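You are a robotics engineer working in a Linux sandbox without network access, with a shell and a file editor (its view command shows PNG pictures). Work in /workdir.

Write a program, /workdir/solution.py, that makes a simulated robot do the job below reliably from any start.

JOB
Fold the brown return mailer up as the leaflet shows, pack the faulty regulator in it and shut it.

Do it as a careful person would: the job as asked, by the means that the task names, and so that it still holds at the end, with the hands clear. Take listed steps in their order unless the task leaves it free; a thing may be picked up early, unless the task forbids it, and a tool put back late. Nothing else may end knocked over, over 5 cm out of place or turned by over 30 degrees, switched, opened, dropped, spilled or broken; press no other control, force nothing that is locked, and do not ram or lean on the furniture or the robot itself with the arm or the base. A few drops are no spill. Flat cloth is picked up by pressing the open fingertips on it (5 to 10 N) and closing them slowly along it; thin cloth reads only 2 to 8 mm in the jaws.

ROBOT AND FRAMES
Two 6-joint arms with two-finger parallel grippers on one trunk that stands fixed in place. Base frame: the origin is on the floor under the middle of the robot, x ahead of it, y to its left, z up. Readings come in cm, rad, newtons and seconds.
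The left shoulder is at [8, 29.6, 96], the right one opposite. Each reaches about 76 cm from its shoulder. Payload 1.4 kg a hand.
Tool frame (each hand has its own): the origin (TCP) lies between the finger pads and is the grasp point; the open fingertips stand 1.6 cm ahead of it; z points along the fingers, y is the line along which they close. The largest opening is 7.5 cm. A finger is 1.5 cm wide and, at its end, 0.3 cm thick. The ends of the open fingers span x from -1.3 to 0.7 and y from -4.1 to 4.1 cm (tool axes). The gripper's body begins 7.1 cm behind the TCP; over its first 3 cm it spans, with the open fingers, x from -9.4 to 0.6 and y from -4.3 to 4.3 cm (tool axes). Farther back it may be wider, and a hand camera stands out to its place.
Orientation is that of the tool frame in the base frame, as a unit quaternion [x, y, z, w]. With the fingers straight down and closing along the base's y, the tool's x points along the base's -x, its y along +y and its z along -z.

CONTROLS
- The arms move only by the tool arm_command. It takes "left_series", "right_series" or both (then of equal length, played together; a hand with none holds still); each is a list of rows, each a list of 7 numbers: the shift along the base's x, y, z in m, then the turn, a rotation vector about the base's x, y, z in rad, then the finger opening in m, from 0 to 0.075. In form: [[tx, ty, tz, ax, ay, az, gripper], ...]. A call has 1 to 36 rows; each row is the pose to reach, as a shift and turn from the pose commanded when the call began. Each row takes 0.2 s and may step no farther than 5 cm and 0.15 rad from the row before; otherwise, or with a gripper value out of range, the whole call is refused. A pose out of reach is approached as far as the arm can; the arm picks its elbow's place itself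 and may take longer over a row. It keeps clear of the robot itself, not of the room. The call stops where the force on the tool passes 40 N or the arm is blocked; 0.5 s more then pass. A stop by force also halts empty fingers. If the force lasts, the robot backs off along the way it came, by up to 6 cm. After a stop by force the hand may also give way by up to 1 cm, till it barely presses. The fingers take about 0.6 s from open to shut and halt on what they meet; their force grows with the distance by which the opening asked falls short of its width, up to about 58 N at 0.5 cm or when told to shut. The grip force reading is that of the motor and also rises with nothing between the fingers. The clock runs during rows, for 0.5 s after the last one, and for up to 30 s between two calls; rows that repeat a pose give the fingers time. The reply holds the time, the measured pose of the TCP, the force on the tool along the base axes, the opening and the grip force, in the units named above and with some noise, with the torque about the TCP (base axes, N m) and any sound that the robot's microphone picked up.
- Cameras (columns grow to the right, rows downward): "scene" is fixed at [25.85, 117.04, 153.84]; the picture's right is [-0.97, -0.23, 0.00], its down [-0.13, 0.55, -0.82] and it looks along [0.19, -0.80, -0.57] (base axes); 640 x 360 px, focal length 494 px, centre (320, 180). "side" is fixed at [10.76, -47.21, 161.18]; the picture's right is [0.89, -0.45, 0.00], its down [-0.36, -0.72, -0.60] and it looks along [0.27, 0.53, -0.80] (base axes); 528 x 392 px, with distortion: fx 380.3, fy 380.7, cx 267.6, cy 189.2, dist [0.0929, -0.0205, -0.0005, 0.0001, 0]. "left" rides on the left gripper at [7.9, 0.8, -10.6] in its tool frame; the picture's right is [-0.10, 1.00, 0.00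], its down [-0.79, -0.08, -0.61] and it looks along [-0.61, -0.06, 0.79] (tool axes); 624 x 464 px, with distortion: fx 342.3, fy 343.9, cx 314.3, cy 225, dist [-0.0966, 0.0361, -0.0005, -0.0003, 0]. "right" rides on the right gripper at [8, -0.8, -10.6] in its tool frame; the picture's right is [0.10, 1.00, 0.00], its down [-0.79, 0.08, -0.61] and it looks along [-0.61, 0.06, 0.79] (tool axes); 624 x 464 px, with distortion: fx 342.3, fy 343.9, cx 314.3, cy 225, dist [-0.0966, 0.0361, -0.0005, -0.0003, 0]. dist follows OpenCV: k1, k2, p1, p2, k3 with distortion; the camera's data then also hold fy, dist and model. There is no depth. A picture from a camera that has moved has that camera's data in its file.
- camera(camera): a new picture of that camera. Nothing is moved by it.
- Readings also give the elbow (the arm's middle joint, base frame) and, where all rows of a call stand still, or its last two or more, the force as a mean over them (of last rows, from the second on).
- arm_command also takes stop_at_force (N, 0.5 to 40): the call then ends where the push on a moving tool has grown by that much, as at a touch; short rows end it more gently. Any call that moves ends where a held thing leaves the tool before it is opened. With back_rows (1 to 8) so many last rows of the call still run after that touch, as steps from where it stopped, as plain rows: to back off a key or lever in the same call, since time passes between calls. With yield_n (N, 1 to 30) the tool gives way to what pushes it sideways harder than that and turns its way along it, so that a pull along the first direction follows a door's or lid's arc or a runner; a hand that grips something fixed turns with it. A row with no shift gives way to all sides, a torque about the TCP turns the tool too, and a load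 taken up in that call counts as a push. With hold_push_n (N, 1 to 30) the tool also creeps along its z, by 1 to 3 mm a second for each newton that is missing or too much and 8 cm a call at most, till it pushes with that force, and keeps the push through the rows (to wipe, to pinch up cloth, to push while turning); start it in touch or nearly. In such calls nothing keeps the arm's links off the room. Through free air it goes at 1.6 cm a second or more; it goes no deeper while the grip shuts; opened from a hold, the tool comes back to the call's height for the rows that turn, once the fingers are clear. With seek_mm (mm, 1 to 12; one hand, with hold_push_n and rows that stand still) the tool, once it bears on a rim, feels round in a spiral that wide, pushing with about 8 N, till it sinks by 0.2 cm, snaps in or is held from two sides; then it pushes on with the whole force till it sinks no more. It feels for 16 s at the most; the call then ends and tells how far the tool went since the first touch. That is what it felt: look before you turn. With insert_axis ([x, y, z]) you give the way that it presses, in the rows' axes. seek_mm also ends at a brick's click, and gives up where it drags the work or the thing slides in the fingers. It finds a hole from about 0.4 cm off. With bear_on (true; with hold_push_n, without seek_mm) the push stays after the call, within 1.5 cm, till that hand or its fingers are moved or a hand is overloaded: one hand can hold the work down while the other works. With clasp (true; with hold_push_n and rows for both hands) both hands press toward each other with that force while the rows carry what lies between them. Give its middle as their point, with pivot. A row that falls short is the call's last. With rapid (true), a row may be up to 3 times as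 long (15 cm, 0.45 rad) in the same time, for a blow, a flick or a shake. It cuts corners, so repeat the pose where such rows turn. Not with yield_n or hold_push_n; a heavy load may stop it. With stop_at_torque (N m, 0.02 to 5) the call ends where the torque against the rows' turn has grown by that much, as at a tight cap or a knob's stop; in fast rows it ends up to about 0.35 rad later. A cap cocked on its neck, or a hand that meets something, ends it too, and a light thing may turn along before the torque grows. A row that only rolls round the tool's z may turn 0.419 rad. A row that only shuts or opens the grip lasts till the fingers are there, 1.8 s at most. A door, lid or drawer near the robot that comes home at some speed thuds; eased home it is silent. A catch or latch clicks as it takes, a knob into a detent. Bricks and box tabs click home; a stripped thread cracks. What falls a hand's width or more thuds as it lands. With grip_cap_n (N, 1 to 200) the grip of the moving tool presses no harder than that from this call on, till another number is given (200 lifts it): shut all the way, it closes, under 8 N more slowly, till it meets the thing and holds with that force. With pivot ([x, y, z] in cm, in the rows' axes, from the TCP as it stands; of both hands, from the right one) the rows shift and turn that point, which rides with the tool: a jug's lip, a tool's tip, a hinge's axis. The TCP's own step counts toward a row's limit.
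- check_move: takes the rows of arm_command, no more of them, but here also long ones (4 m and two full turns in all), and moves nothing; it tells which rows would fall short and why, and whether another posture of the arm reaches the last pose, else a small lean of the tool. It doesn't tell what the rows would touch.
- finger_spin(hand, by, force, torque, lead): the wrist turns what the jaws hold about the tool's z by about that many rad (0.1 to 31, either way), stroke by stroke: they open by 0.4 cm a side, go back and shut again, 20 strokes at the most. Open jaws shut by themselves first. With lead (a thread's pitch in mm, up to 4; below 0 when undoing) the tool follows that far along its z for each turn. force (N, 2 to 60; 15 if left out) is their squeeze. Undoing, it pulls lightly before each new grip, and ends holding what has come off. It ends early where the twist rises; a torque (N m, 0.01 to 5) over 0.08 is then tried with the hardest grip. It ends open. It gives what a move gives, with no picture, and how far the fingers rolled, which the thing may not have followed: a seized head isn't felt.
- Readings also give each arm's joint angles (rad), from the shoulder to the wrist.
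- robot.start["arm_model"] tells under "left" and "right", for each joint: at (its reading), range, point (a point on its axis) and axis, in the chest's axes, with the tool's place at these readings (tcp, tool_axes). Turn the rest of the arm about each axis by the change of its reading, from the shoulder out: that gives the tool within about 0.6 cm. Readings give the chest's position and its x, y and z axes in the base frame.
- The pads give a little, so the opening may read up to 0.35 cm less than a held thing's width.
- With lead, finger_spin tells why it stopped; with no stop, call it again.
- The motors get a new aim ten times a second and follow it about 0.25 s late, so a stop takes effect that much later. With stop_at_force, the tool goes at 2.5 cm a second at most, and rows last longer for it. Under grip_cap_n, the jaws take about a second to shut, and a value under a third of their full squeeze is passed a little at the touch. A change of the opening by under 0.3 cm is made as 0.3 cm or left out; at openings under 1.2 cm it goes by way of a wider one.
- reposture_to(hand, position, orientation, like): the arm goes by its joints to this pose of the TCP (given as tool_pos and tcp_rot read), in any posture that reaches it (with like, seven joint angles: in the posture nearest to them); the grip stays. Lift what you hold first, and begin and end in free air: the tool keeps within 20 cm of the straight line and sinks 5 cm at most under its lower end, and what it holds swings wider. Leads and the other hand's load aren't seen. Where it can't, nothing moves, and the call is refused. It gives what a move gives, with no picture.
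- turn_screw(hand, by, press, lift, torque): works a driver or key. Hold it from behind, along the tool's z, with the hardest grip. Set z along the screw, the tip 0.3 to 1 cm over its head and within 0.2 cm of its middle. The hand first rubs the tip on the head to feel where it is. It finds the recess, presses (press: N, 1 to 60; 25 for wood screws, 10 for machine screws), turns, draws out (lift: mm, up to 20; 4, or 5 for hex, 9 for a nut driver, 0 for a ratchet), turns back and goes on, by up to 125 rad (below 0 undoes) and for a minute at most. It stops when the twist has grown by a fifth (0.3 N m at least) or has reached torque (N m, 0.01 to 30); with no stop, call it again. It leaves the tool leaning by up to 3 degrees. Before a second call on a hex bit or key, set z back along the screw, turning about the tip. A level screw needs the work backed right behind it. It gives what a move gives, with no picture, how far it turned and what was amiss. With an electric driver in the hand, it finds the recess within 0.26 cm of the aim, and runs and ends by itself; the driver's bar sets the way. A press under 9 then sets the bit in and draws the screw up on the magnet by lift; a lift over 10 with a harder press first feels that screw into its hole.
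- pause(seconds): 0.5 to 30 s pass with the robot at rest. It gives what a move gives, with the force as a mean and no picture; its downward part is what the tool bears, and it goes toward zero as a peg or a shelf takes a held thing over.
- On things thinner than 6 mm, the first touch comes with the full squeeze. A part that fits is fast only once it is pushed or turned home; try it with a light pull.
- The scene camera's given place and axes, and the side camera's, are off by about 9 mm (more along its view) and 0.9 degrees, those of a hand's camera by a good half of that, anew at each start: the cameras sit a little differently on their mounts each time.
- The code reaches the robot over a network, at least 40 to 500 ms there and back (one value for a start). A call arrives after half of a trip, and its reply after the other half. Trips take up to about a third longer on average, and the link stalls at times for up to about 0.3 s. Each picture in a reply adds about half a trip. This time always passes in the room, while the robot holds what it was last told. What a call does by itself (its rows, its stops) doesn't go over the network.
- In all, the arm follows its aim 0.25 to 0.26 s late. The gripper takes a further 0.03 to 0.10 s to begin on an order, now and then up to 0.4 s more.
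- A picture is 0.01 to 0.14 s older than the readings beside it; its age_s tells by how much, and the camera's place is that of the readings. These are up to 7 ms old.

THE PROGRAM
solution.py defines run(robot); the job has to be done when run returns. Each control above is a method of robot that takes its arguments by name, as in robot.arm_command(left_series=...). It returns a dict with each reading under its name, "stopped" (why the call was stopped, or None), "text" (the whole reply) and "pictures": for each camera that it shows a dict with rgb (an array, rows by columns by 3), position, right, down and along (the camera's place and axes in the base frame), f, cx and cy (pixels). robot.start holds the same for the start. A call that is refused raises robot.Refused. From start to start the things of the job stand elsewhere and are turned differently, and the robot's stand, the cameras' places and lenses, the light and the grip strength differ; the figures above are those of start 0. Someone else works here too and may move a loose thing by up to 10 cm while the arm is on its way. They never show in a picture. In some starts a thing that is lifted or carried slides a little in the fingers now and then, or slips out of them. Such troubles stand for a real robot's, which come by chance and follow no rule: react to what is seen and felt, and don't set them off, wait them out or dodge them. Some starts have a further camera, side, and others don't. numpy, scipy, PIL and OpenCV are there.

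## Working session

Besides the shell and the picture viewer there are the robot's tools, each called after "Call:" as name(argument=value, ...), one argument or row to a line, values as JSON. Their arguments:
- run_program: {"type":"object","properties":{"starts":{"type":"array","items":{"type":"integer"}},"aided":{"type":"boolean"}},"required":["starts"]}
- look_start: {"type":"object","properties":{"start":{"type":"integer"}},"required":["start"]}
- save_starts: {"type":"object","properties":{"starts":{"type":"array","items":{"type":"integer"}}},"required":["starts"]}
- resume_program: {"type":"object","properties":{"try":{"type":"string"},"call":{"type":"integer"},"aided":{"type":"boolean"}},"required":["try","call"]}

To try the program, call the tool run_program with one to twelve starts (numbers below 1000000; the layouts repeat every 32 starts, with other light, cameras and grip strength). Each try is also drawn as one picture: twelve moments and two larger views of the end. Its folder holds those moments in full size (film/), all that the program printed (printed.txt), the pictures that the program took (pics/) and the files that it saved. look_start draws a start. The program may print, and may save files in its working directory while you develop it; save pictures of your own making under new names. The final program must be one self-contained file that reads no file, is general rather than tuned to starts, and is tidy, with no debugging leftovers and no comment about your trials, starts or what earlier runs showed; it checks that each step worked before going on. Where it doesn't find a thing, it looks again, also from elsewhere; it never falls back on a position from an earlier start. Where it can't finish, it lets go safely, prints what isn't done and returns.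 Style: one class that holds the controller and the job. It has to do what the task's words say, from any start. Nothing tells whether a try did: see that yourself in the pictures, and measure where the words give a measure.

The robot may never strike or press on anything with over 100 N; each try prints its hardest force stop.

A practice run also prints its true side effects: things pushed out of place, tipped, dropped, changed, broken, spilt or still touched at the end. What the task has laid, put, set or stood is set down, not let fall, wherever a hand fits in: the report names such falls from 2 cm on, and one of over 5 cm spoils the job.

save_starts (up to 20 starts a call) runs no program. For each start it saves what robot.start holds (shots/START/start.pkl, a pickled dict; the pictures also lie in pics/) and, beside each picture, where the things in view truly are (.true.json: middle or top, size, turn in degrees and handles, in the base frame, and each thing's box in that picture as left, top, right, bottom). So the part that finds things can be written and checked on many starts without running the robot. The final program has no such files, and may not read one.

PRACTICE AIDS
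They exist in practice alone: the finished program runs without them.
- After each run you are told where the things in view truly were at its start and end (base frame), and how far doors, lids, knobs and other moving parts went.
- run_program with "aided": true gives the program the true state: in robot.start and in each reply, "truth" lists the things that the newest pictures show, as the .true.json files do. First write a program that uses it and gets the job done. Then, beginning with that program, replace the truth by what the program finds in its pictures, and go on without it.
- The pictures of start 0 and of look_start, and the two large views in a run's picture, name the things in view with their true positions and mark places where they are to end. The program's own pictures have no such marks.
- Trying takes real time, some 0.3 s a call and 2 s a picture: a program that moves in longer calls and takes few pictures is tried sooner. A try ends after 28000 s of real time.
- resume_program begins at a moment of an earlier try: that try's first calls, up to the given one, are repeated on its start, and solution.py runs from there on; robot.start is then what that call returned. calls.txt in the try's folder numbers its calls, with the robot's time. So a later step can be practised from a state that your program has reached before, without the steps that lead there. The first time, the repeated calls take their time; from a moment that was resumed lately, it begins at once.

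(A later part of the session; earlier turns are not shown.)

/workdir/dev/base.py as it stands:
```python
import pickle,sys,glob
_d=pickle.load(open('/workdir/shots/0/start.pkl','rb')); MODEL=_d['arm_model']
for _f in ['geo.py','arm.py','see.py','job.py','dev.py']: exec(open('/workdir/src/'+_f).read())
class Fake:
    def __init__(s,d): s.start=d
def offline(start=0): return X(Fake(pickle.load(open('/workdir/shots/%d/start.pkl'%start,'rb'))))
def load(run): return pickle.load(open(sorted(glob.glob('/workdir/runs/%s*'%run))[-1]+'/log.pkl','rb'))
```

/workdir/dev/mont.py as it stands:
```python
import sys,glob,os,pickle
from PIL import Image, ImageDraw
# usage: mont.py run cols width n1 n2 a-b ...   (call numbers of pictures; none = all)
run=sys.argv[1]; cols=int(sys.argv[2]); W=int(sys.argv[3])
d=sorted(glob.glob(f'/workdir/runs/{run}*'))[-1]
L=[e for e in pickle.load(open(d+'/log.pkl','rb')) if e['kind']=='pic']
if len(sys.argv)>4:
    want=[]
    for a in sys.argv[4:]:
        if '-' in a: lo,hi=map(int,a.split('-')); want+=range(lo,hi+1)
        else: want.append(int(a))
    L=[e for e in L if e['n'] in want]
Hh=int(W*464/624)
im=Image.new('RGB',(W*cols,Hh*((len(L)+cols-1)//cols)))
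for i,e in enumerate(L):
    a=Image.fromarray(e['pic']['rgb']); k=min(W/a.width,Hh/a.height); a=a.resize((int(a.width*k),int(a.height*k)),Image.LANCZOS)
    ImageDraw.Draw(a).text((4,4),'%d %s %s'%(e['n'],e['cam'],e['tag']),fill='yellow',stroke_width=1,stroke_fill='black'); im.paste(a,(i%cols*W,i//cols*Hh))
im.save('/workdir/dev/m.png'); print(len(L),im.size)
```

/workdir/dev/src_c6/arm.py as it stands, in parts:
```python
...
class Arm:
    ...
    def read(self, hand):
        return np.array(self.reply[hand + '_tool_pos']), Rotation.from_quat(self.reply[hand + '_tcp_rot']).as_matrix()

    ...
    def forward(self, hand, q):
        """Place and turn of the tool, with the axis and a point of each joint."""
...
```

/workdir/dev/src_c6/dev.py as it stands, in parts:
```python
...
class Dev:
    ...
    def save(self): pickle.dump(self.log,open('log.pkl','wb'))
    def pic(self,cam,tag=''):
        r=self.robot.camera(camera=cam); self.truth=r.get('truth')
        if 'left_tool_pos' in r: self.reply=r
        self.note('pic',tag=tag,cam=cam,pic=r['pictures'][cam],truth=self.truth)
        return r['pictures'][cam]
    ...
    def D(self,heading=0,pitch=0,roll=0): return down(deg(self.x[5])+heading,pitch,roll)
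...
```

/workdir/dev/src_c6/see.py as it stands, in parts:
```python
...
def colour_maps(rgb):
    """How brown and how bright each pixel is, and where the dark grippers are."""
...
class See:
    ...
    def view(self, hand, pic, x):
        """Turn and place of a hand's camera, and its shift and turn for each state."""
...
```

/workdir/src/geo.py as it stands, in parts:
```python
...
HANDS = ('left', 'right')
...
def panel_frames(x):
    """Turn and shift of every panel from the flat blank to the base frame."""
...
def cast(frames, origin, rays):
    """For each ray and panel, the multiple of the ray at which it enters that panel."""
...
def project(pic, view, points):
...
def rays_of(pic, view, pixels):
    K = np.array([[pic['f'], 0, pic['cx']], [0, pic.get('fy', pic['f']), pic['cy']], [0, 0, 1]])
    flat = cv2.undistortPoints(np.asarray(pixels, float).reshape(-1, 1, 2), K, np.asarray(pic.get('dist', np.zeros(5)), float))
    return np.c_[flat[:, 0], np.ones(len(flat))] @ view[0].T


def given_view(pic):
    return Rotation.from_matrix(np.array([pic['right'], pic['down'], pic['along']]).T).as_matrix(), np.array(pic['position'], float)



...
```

Call:
resume_program(
  try="013_start3",
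  call=15,
  aided=true,
)

```text
start 3: the program ran to its end; ended at 61 s after 15 calls; force stops 1, the hardest at 40 N; side effects: rp mailer front is still touched; rp mailer lid is still touched; picture: runs/058_start3/film.png
truly, at the start (base frame, cm): brown return mailer middle [47.6, 12.7, 74.1], turned -100.0 degrees; faulty regulator middle [58.3, -19.7, 76.0], turned 89.0 degrees; brown return mailer inside top [48.0, 12.6, 74.3], turned -100.0 degrees; brown return mailer front wall middle [39.5, 14.1, 74.1], turned to 0.0 degrees (shut 90.0, open 0.0); brown return mailer right front ear middle [37.6, 2.8, 74.1], turned to -0.0 degrees (shut 90.0, open 0.0); brown return mailer left front ear middle [41.6, 25.4, 74.1], turned to -0.0 degrees (shut 90.0, open 0.0); brown return mailer right outer wall middle [45.6, 0.8, 74.1], turned to -0.0 degrees (shut 90.0, open 0.0); brown return mailer left outer wall middle [49.7, 24.5, 74.1], turned to -0.0 degrees (shut 90.0, open 0.0); brown return mailer right wall top middle [45.1, -2.1, 74.1], turned to 0.0 degrees (shut 90.0, open 0.0); brown return mailer left wall top middle [50.2, 27.4, 74.1], turned to 0.0 degrees (shut 90.0, open 0.0); brown return mailer right inner wall middle [44.6, -5.0, 74.1], turned to 0.0 degrees (shut 90.0, open 0.0); brown return mailer left inner wall middle [50.7, 30.3, 74.1], turned to 0.0 degrees (shut 90.0, open 0.0); brown return mailer back wall middle [55.8, 11.2, 74.1], turned to -0.0 degrees (shut 90.0, open 0.0); brown return mailer right back ear middle [53.7, 0.0, 74.1], turned to 0.0 degrees (shut 90.0, open 0.0); brown return mailer left back ear middle [57.7, 22.6, 74.1], turned to 0.0 degrees (shut 90.0, open 0.0); brown return mailer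 lid middle [63.9, 9.8, 74.1], turned to -0.0 degrees (shut 90.0, open 0.0)
truly, at the end (base frame, cm): brown return mailer middle [44.7, 17.1, 74.2], turned -37.0 degrees; faulty regulator middle [58.3, -19.7, 76.0], turned 89.0 degrees; brown return mailer inside top [45.0, 17.4, 74.3], turned -37.0 degrees; brown return mailer lid middle [54.6, 30.2, 74.1], turned to 0.1 degrees (shut 90.0, open 0.0); brown return mailer front wall middle [39.8, 10.4, 74.1], turned to 0.1 degrees (shut 90.0, open 0.0); brown return mailer tuck flap middle [59.2, 36.5, 74.2], turned to 0.4 degrees (shut 90.0, open 0.0); brown return mailer right front ear middle [49.0, 3.7, 74.2], turned to 0.2 degrees (shut 90.0, open 0.0); brown return mailer back wall middle [49.7, 23.7, 74.2], turned to -0.2 degrees (shut 90.0, open 0.0); brown return mailer left lid wing middle [46.5, 36.4, 74.2], turned to 0.2 degrees (shut 90.0, open 0.0); brown return mailer right lid wing middle [62.7, 24.3, 74.2], turned to 0.2 degrees (shut 90.0, open 0.0); brown return mailer right outer wall middle [54.3, 9.9, 74.2], turned to 0.1 degrees (shut 90.0, open 0.0); brown return mailer right wall top middle [56.7, 8.1, 74.2], turned to -0.0 degrees (shut 90.0, open 0.0); brown return mailer left back ear middle [40.4, 30.5, 74.2], turned to 0.2 degrees (shut 90.0, open 0.0); brown return mailer right back ear middle [58.8, 16.7, 74.2], turned to 0.2 degrees (shut 90.0, open 0.0); brown return mailer right inner wall middle [59.1, 6.3, 74.2], turned to -0.0 degrees (shut 90.0, open 0.0); brown return mailer left front ear middle [30.6, 17.4, 74.2], turned to 0.1 degrees (shut 90.0, open 0.0)
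truly, parts that move: brown return mailer front wall turns from 90 (shut) to 0 (open) degrees: 0 at the start, 0 to 0.1 on the way, 0.1 at the end; brown return mailer right front ear turns from 90 (shut) to 0 (open) degrees: -0 at the start, -0.1 to 0.2 on the way, 0.2 at the end; brown return mailer left front ear turns from 90 (shut) to 0 (open) degrees: -0 at the start, -0 to 0.1 on the way, 0.1 at the end; brown return mailer right outer wall turns from 90 (shut) to 0 (open) degrees: -0 at the start, -0 to 0.1 on the way, 0.1 at the end; brown return mailer left outer wall turns from 90 (shut) to 0 (open) degrees: -0 at the start, -0 to -0 on the way, -0 at the end; brown return mailer right wall top turns from 90 (shut) to 0 (open) degrees: 0 at the start, 0 to 0 on the way, -0 at the end; brown return mailer left wall top turns from 90 (shut) to 0 (open) degrees: 0 at the start, 0 to 0.2 on the way, 0.2 at the end; brown return mailer right inner wall turns from 90 (shut) to 0 (open) degrees: 0 at the start, 0 to 0 on the way, -0 at the end
  drag 1.5 [-11.    0.5] [11.5 -8.5] [-1.5  1.5 37.5]
   resync left [ 0.04  0.01 -0.16]
   resync right [ 0.03 -0.   -0.07]
#20  left tip [-10.42  -6.95   0.11] F [0.09 5.49 2.1 ] w 0.0
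#20  right tip [13.02 -3.85  0.34] F [-0.05 -5.79 13.4 ] w 0.0
#22  l (46.8 13.9 -76)  n193 0.2
10 1 moved [-0.84  1.2  24.14]
  drag 1.5 [-12.5  -1. ] [11.5 -8.5] [-1.5  1.5 37.5]
#25  left tip [-11.24  -8.18   0.38] F [0.32 4.77 4.5 ] w 0.0
#25  right tip [12.32 -2.5   0.38] F [ 0.28 -5.65 11.5 ] w 0.0
#27  l (46.0 15.7 -50)  n206 0.2
5 1 moved [-0.77  1.78 26.08]
  drag 1.5 [ 2.5 18.5] [ 5.5 -8.5] [-1.5  1.5 37.5]
  #30 ['stopped in row 26 (right hand): the force on the tool passed its limit at 40 N (the readings are from after th']
HITCH stopped in row 26 (right hand): the force on the tool passed its limit at 40 N (the readings are from after the stop); the commanded pose is now the measured one
```

```bash
cd /workdir
python3 - <<'E'
from PIL import Image, ImageDraw
import glob
ss=[0,1,4,7,11,13,15,16,20,23,27,30]
im=Image.new('RGB',(480*4,270*3))
for i,s in enumerate(ss):
    a=Image.open(glob.glob(f'/workdir/shots/{s}/pics/*scene.png')[0]).resize((480,270),Image.LANCZOS); ImageDraw.Draw(a).text((4,4),str(s),fill='yellow',stroke_width=1,stroke_fill='black'); im.paste(a,(i%4*480,i//4*270))
im.save('dev/m.png')
E
ls shots/0/pics; head -c 1200 dev/flatfit.py
```

```text
000_left.json
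000_left.png
000_left.true.json
000_right.json
000_right.png
000_right.true.json
000_scene.json
000_scene.png
000_scene.true.json
000_side.json
000_side.png
000_side.true.json
import sys,pickle,numpy as np,cv2
sys.path.insert(0,'/workdir/dev')
from lib import *
from rect import proj,rect
HALF=[(0,-9.85),(0.78,-10.17),(1.1,-10.95),(9.0,-10.95),(9.0,-10.7),(11.7,-10.7),(14.1,-9.3),(14.1,-6.2),(13.8,-5.9),(13.8,-5.7),(14.63,-5.7),(14.63,-5.35),(20.5,-5.25),(20.5,5.25),(14.63,5.35),(14.63,5.7),(13.8,5.7),(13.8,5.9),(14.1,6.2),(14.1,9.3),(11.7,10.7),(9,10.7),(9,10.95),(8.5,11.1),(10,12.1),(11.5,13.7),(12.6,15.6),(12.6,19.7),(8.3,21.3),(8.3,21.9),(7.9,21.9),(7.9,24.7),(7.4,26.1),(6,26.6),(0,26.6)]
def outline(half=HALF):
    h=np.array(half,float); return np.vstack([h,(h*[-1,1])[::-1][1:-1]])
def samples(step=0.4):
    o=outline(); P=[];N=[]
    polys=[o]+[np.array([(sx*8.62+a,sy*2.83+b) for a,b in [(-.22,-1.12),(-.22,1.12),(.22,1.12),(.22,-1.12)]]) for sx in(-1,1) for sy in(-1,1)]
    for o in polys[:1]:
      for a,b in zip(o,np.roll(o,-1,0)):
        L=np.linalg.norm(b-a)
        if L<0.9: continue
        d=(b-a)/L; n=int(L/step)
        for t in (np.arange(n)+.5)/n: P.append(a+t*(b-a)); N.append([d[1],-d[0]])
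    return np.array(P),np.array(N)
def fit(pic,c,yaw,ranges=(40,30,20,12,8,5,4,4)):
    img=pic['rgb'].astype(np.float32)+5
    chroma=cv2.GaussianB
```

View /workdir/dev/m.png

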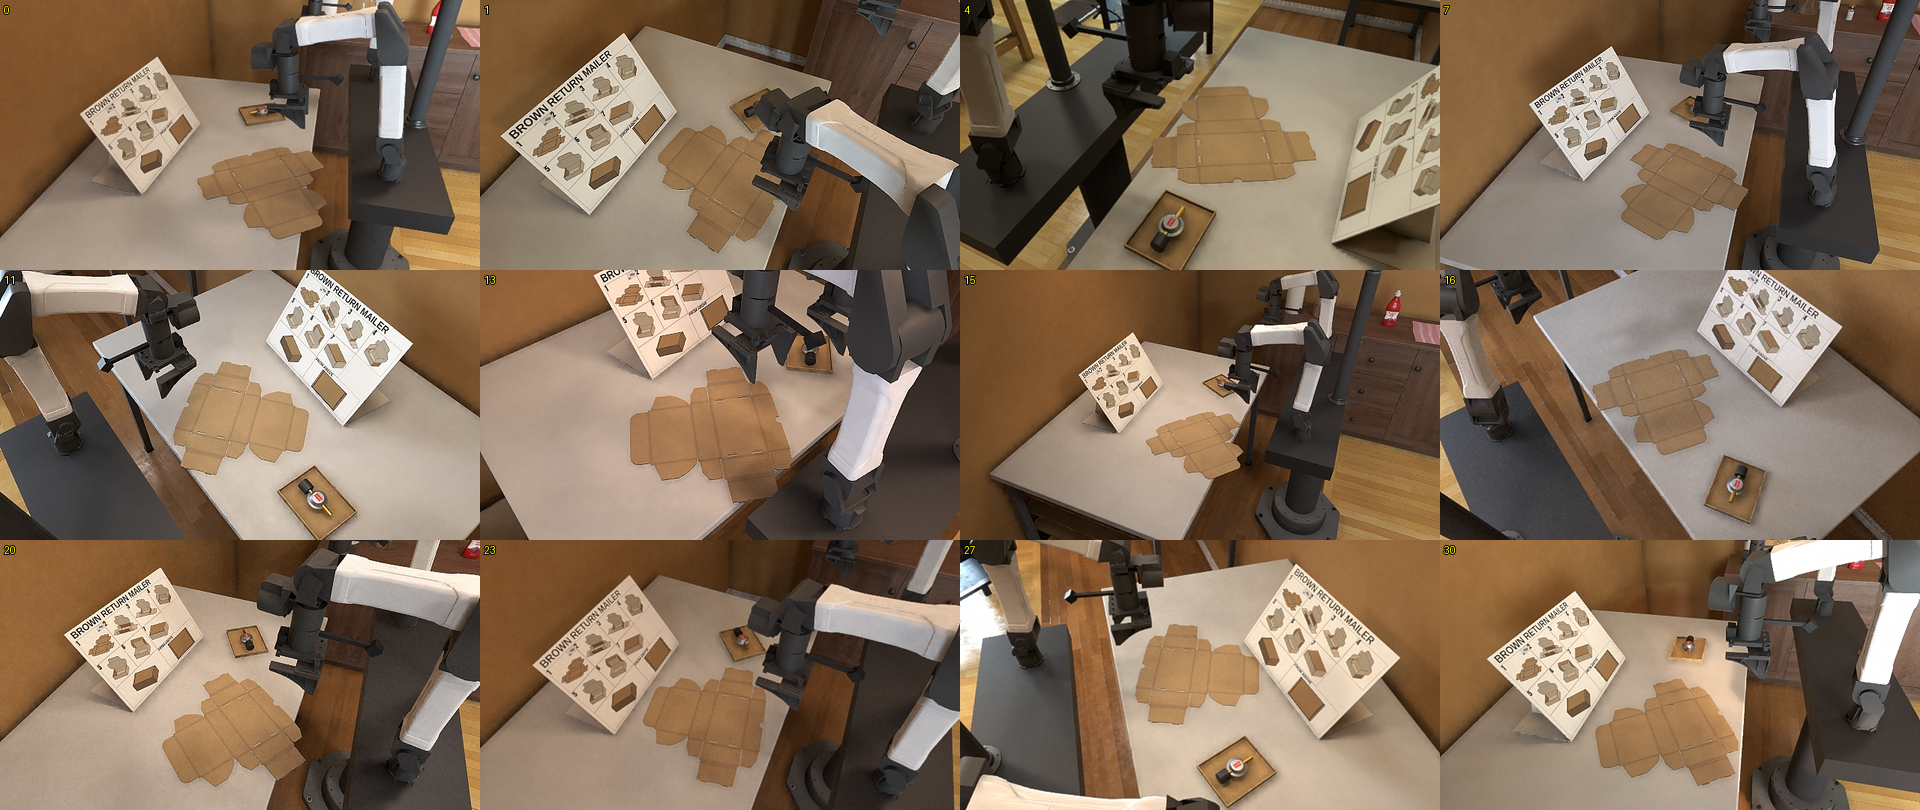

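```bash
cd /workdir; python3 - <<'E'
exec(open('/workdir/dev/base.py').read())
for r in ('052','054','055','056'):
    print(r,[(e['n'],e['cam'][0],e['tag']) for e in load(r) if e['kind']=='pic' and e['tag'] in ('','set','packed','ridged')])
E
python3 dev/mont.py 054 4 470 51 58 61 65 70 72 77 82; cp dev/m.png dev/m1.png
```

```text
052 [(183, 'l', ''), (187, 'r', ''), (197, 'r', 'set'), (199, 'r', ''), (202, 'r', 'set'), (204, 'r', ''), (211, 'r', 'set'), (216, 'r', ''), (219, 'l', ''), (222, 'l', 'set'), (224, 'l', ''), (231, 'l', 'set'), (235, 's', ''), (237, 'r', ''), (240, 'l', ''), (265, 's', '')]
054 [(51, 'r', ''), (58, 'r', 'set'), (61, 'l', ''), (65, 'r', ''), (70, 'r', 'set'), (72, 'r', ''), (77, 'r', 'set'), (82, 'r', ''), (85, 'l', ''), (90, 'l', 'set'), (92, 'l', ''), (97, 'l', 'set'), (99, 'l', ''), (104, 'l', 'set'), (106, 'l', '')]
055 [(99, 'l', ''), (104, 'l', 'set'), (106, 'l', ''), (119, 'r', ''), (122, 'r', '')]
056 [(136, 'r', ''), (139, 'r', ''), (144, 'r', 'ridged'), (147, 'l', ''), (152, 'l', 'ridged'), (155, 'r', ''), (164, 'r', 'packed'), (166, 's', '')]
8 (1880, 698)
```

View /workdir/dev/m1.png

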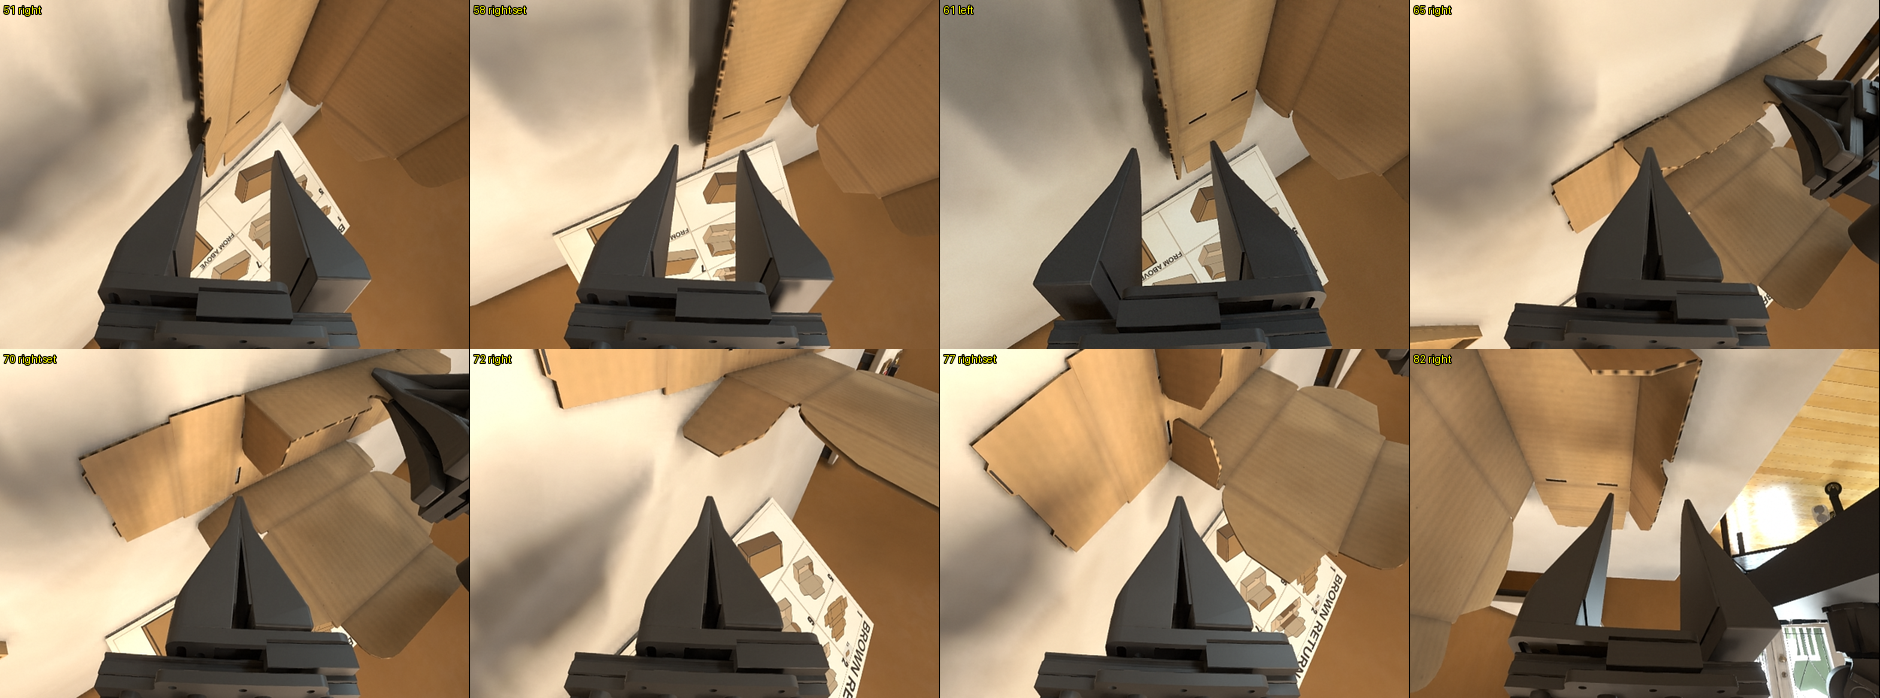

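```bash
cd /workdir; python3 dev/mont.py 052 4 470 187 197 204 211 231 240 262 265
```

```text
7 (1880, 698)
```

View /workdir/dev/m.png

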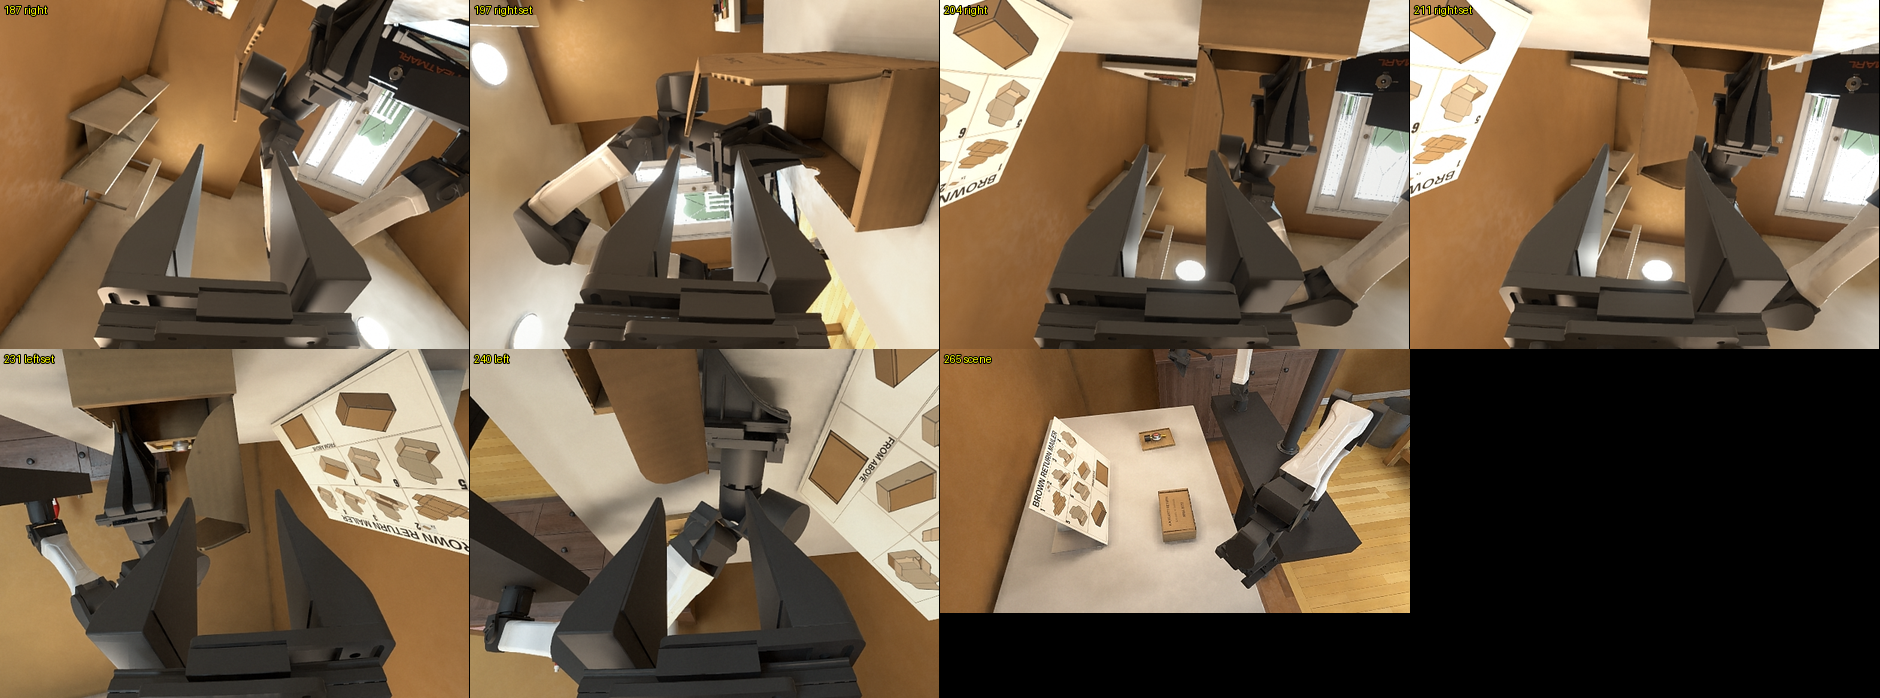

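```bash
cd /workdir; cat > dev/t2.py <<'E'
exec(open('/workdir/dev/base.py').read())
c=offline(21)
for r in ('054','052','058'):
  for e in load(r):
    if e['kind']!='pic' or e['cam'] not in HANDS or e['tag'] not in('','set') or e['n']%2: continue
    c.__dict__.update(pickle.loads(e['state'])); c.reply=e['r']; pic=e['pic']; view,_=c.view(e['cam'],pic,c.x)
    px=np.mgrid[4:624:8,4:464:8].reshape(2,-1).T; rays=rays_of(pic,view,px); hit=np.isfinite(cast(panel_frames(c.x),view[1],rays).min(1))
    g=view[1]+rays*((74-view[1][2])/np.minimum(rays[:,2],-1e-3))[:,None]; tab=(g[:,0]>30)&(g[:,0]<64)&(abs(g[:,1]-15)<35)&~hit
    m=colour_maps(pic['rgb']); hid=m[2][px[:,1],px[:,0]]>0
    s=cv2.GaussianBlur(pic['rgb'].astype(np.float32),(0,0),1)[px[:,1],px[:,0]]+6
    b=np.log(s[:,0]/s[:,2]); l=np.log(s.mean(1)); b0=m[0][px[:,1],px[:,0]]
    f=lambda v,k:np.percentile(v[k&~hid],[10,50,90]).round(2) if (k&~hid).sum()>20 else '-'
    print(r,e['n'],e['cam'][0],'table',f(b,tab),'card',f(b,hit),'grey %.2f'%np.median(b-b0),'L',f(l,tab),f(l,hit))
E
python3 dev/t2.py
```

```text
054 58 r table [0.23 0.25 0.28] card [0.7  0.81 0.86] grey 0.25 L [5.05 5.24 5.47] [4.47 4.67 5.07]
054 70 r table [0.2  0.25 0.27] card [0.52 0.63 0.72] grey 0.24 L [5.01 5.37 5.48] [4.45 4.74 5.12]
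054 72 r table [0.17 0.25 0.29] card [0.53 0.64 0.73] grey 0.24 L [4.82 5.35 5.5 ] [4.63 4.79 5.28]
054 82 r table [0.18 0.21 0.23] card [0.55 0.6  0.82] grey 0.20 L [4.99 5.29 5.4 ] [4.48 4.82 5.04]
054 90 l table [0.09 0.14 0.18] card [0.5  0.57 0.66] grey 0.15 L [4.98 5.18 5.29] [4.36 4.61 4.93]
054 92 l table [0.12 0.15 0.22] card [0.45 0.5  0.59] grey 0.16 L [4.81 5.12 5.28] [4.45 4.72 4.95]
054 104 l table [0.12 0.17 0.22] card [0.42 0.5  0.62] grey 0.18 L [5.01 5.21 5.3 ] [4.32 4.69 4.99]
054 106 l table [0.09 0.14 0.19] card [0.44 0.51 0.6 ] grey 0.15 L [5.   5.22 5.31] [4.41 4.71 5.  ]
052 202 r table [0.12 0.15 0.2 ] card [0.5  0.68 0.83] grey 0.00 L [5.08 5.38 5.52] [4.22 4.63 4.92]
052 204 r table [0.06 0.22 0.26] card [0.72 0.8  0.86] grey 0.08 L [5.26 5.37 5.46] [4.41 4.59 4.64]
052 216 r table [0.15 0.19 0.21] card [0.49 0.68 0.88] grey 0.08 L [5.11 5.4  5.49] [4.23 4.65 4.91]
052 222 l table [0.16 0.2  0.22] card [0.44 0.48 0.63] grey 0.19 L [4.85 5.23 5.34] [4.01 4.55 4.73]
052 224 l table [0.18 0.21 0.27] card [0.47 0.5  0.79] grey 0.19 L [4.92 5.17 5.28] [4.18 4.51 4.62]
052 240 l table [0.16 0.18 0.23] card [0.7  0.72 0.74] grey 0.18 L [4.89 5.25 5.3 ] [4.32 4.42 4.53]
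058 22 l table [0.2  0.21 0.25] card [0.58 0.65 0.68] grey 0.21 L [4.94 5.09 5.13] [4.46 4.72 4.83]
```

```bash
cd /workdir; cat > dev/t3.py <<'E'
exec(open('/workdir/dev/base.py').read())
from PIL import Image, ImageDraw
LAY=pickle.load(open('/workdir/dev/lay.pkl','rb'))
xs,ys=np.arange(105,5,-.6),np.arange(85,-65,-.6)
G=np.stack([*np.meshgrid(xs,ys,indexing='ij'),np.full((len(xs),len(ys)),74.)],-1)
im=Image.new('RGB',(len(ys)*8,len(xs)*4))
for s in range(32):
    d=pickle.load(open('/workdir/shots/%d/start.pkl'%s,'rb')); pic=d['pictures']['scene']
    at=project(pic,given_view(pic),G).astype(np.float32)
    a=Image.fromarray(cv2.remap(pic['rgb'],at[...,0],at[...,1],cv2.INTER_LINEAR)); D=ImageDraw.Draw(a)
    for x in (20,40,60): D.line([(0,(105-x)/.6),(250,(105-x)/.6)],fill='cyan')
    for y in (0,):D.line([((85-y)/.6,0),((85-y)/.6,200)],fill='cyan')
    D.text((3,3),str(s),fill='yellow',stroke_width=1,stroke_fill='black'); im.paste(a,(s%8*len(ys),s//8*len(xs)))
im.save('/workdir/dev/m.png'); print(im.size)
E
python3 dev/t3.py
```

```text
(2000, 668)
```

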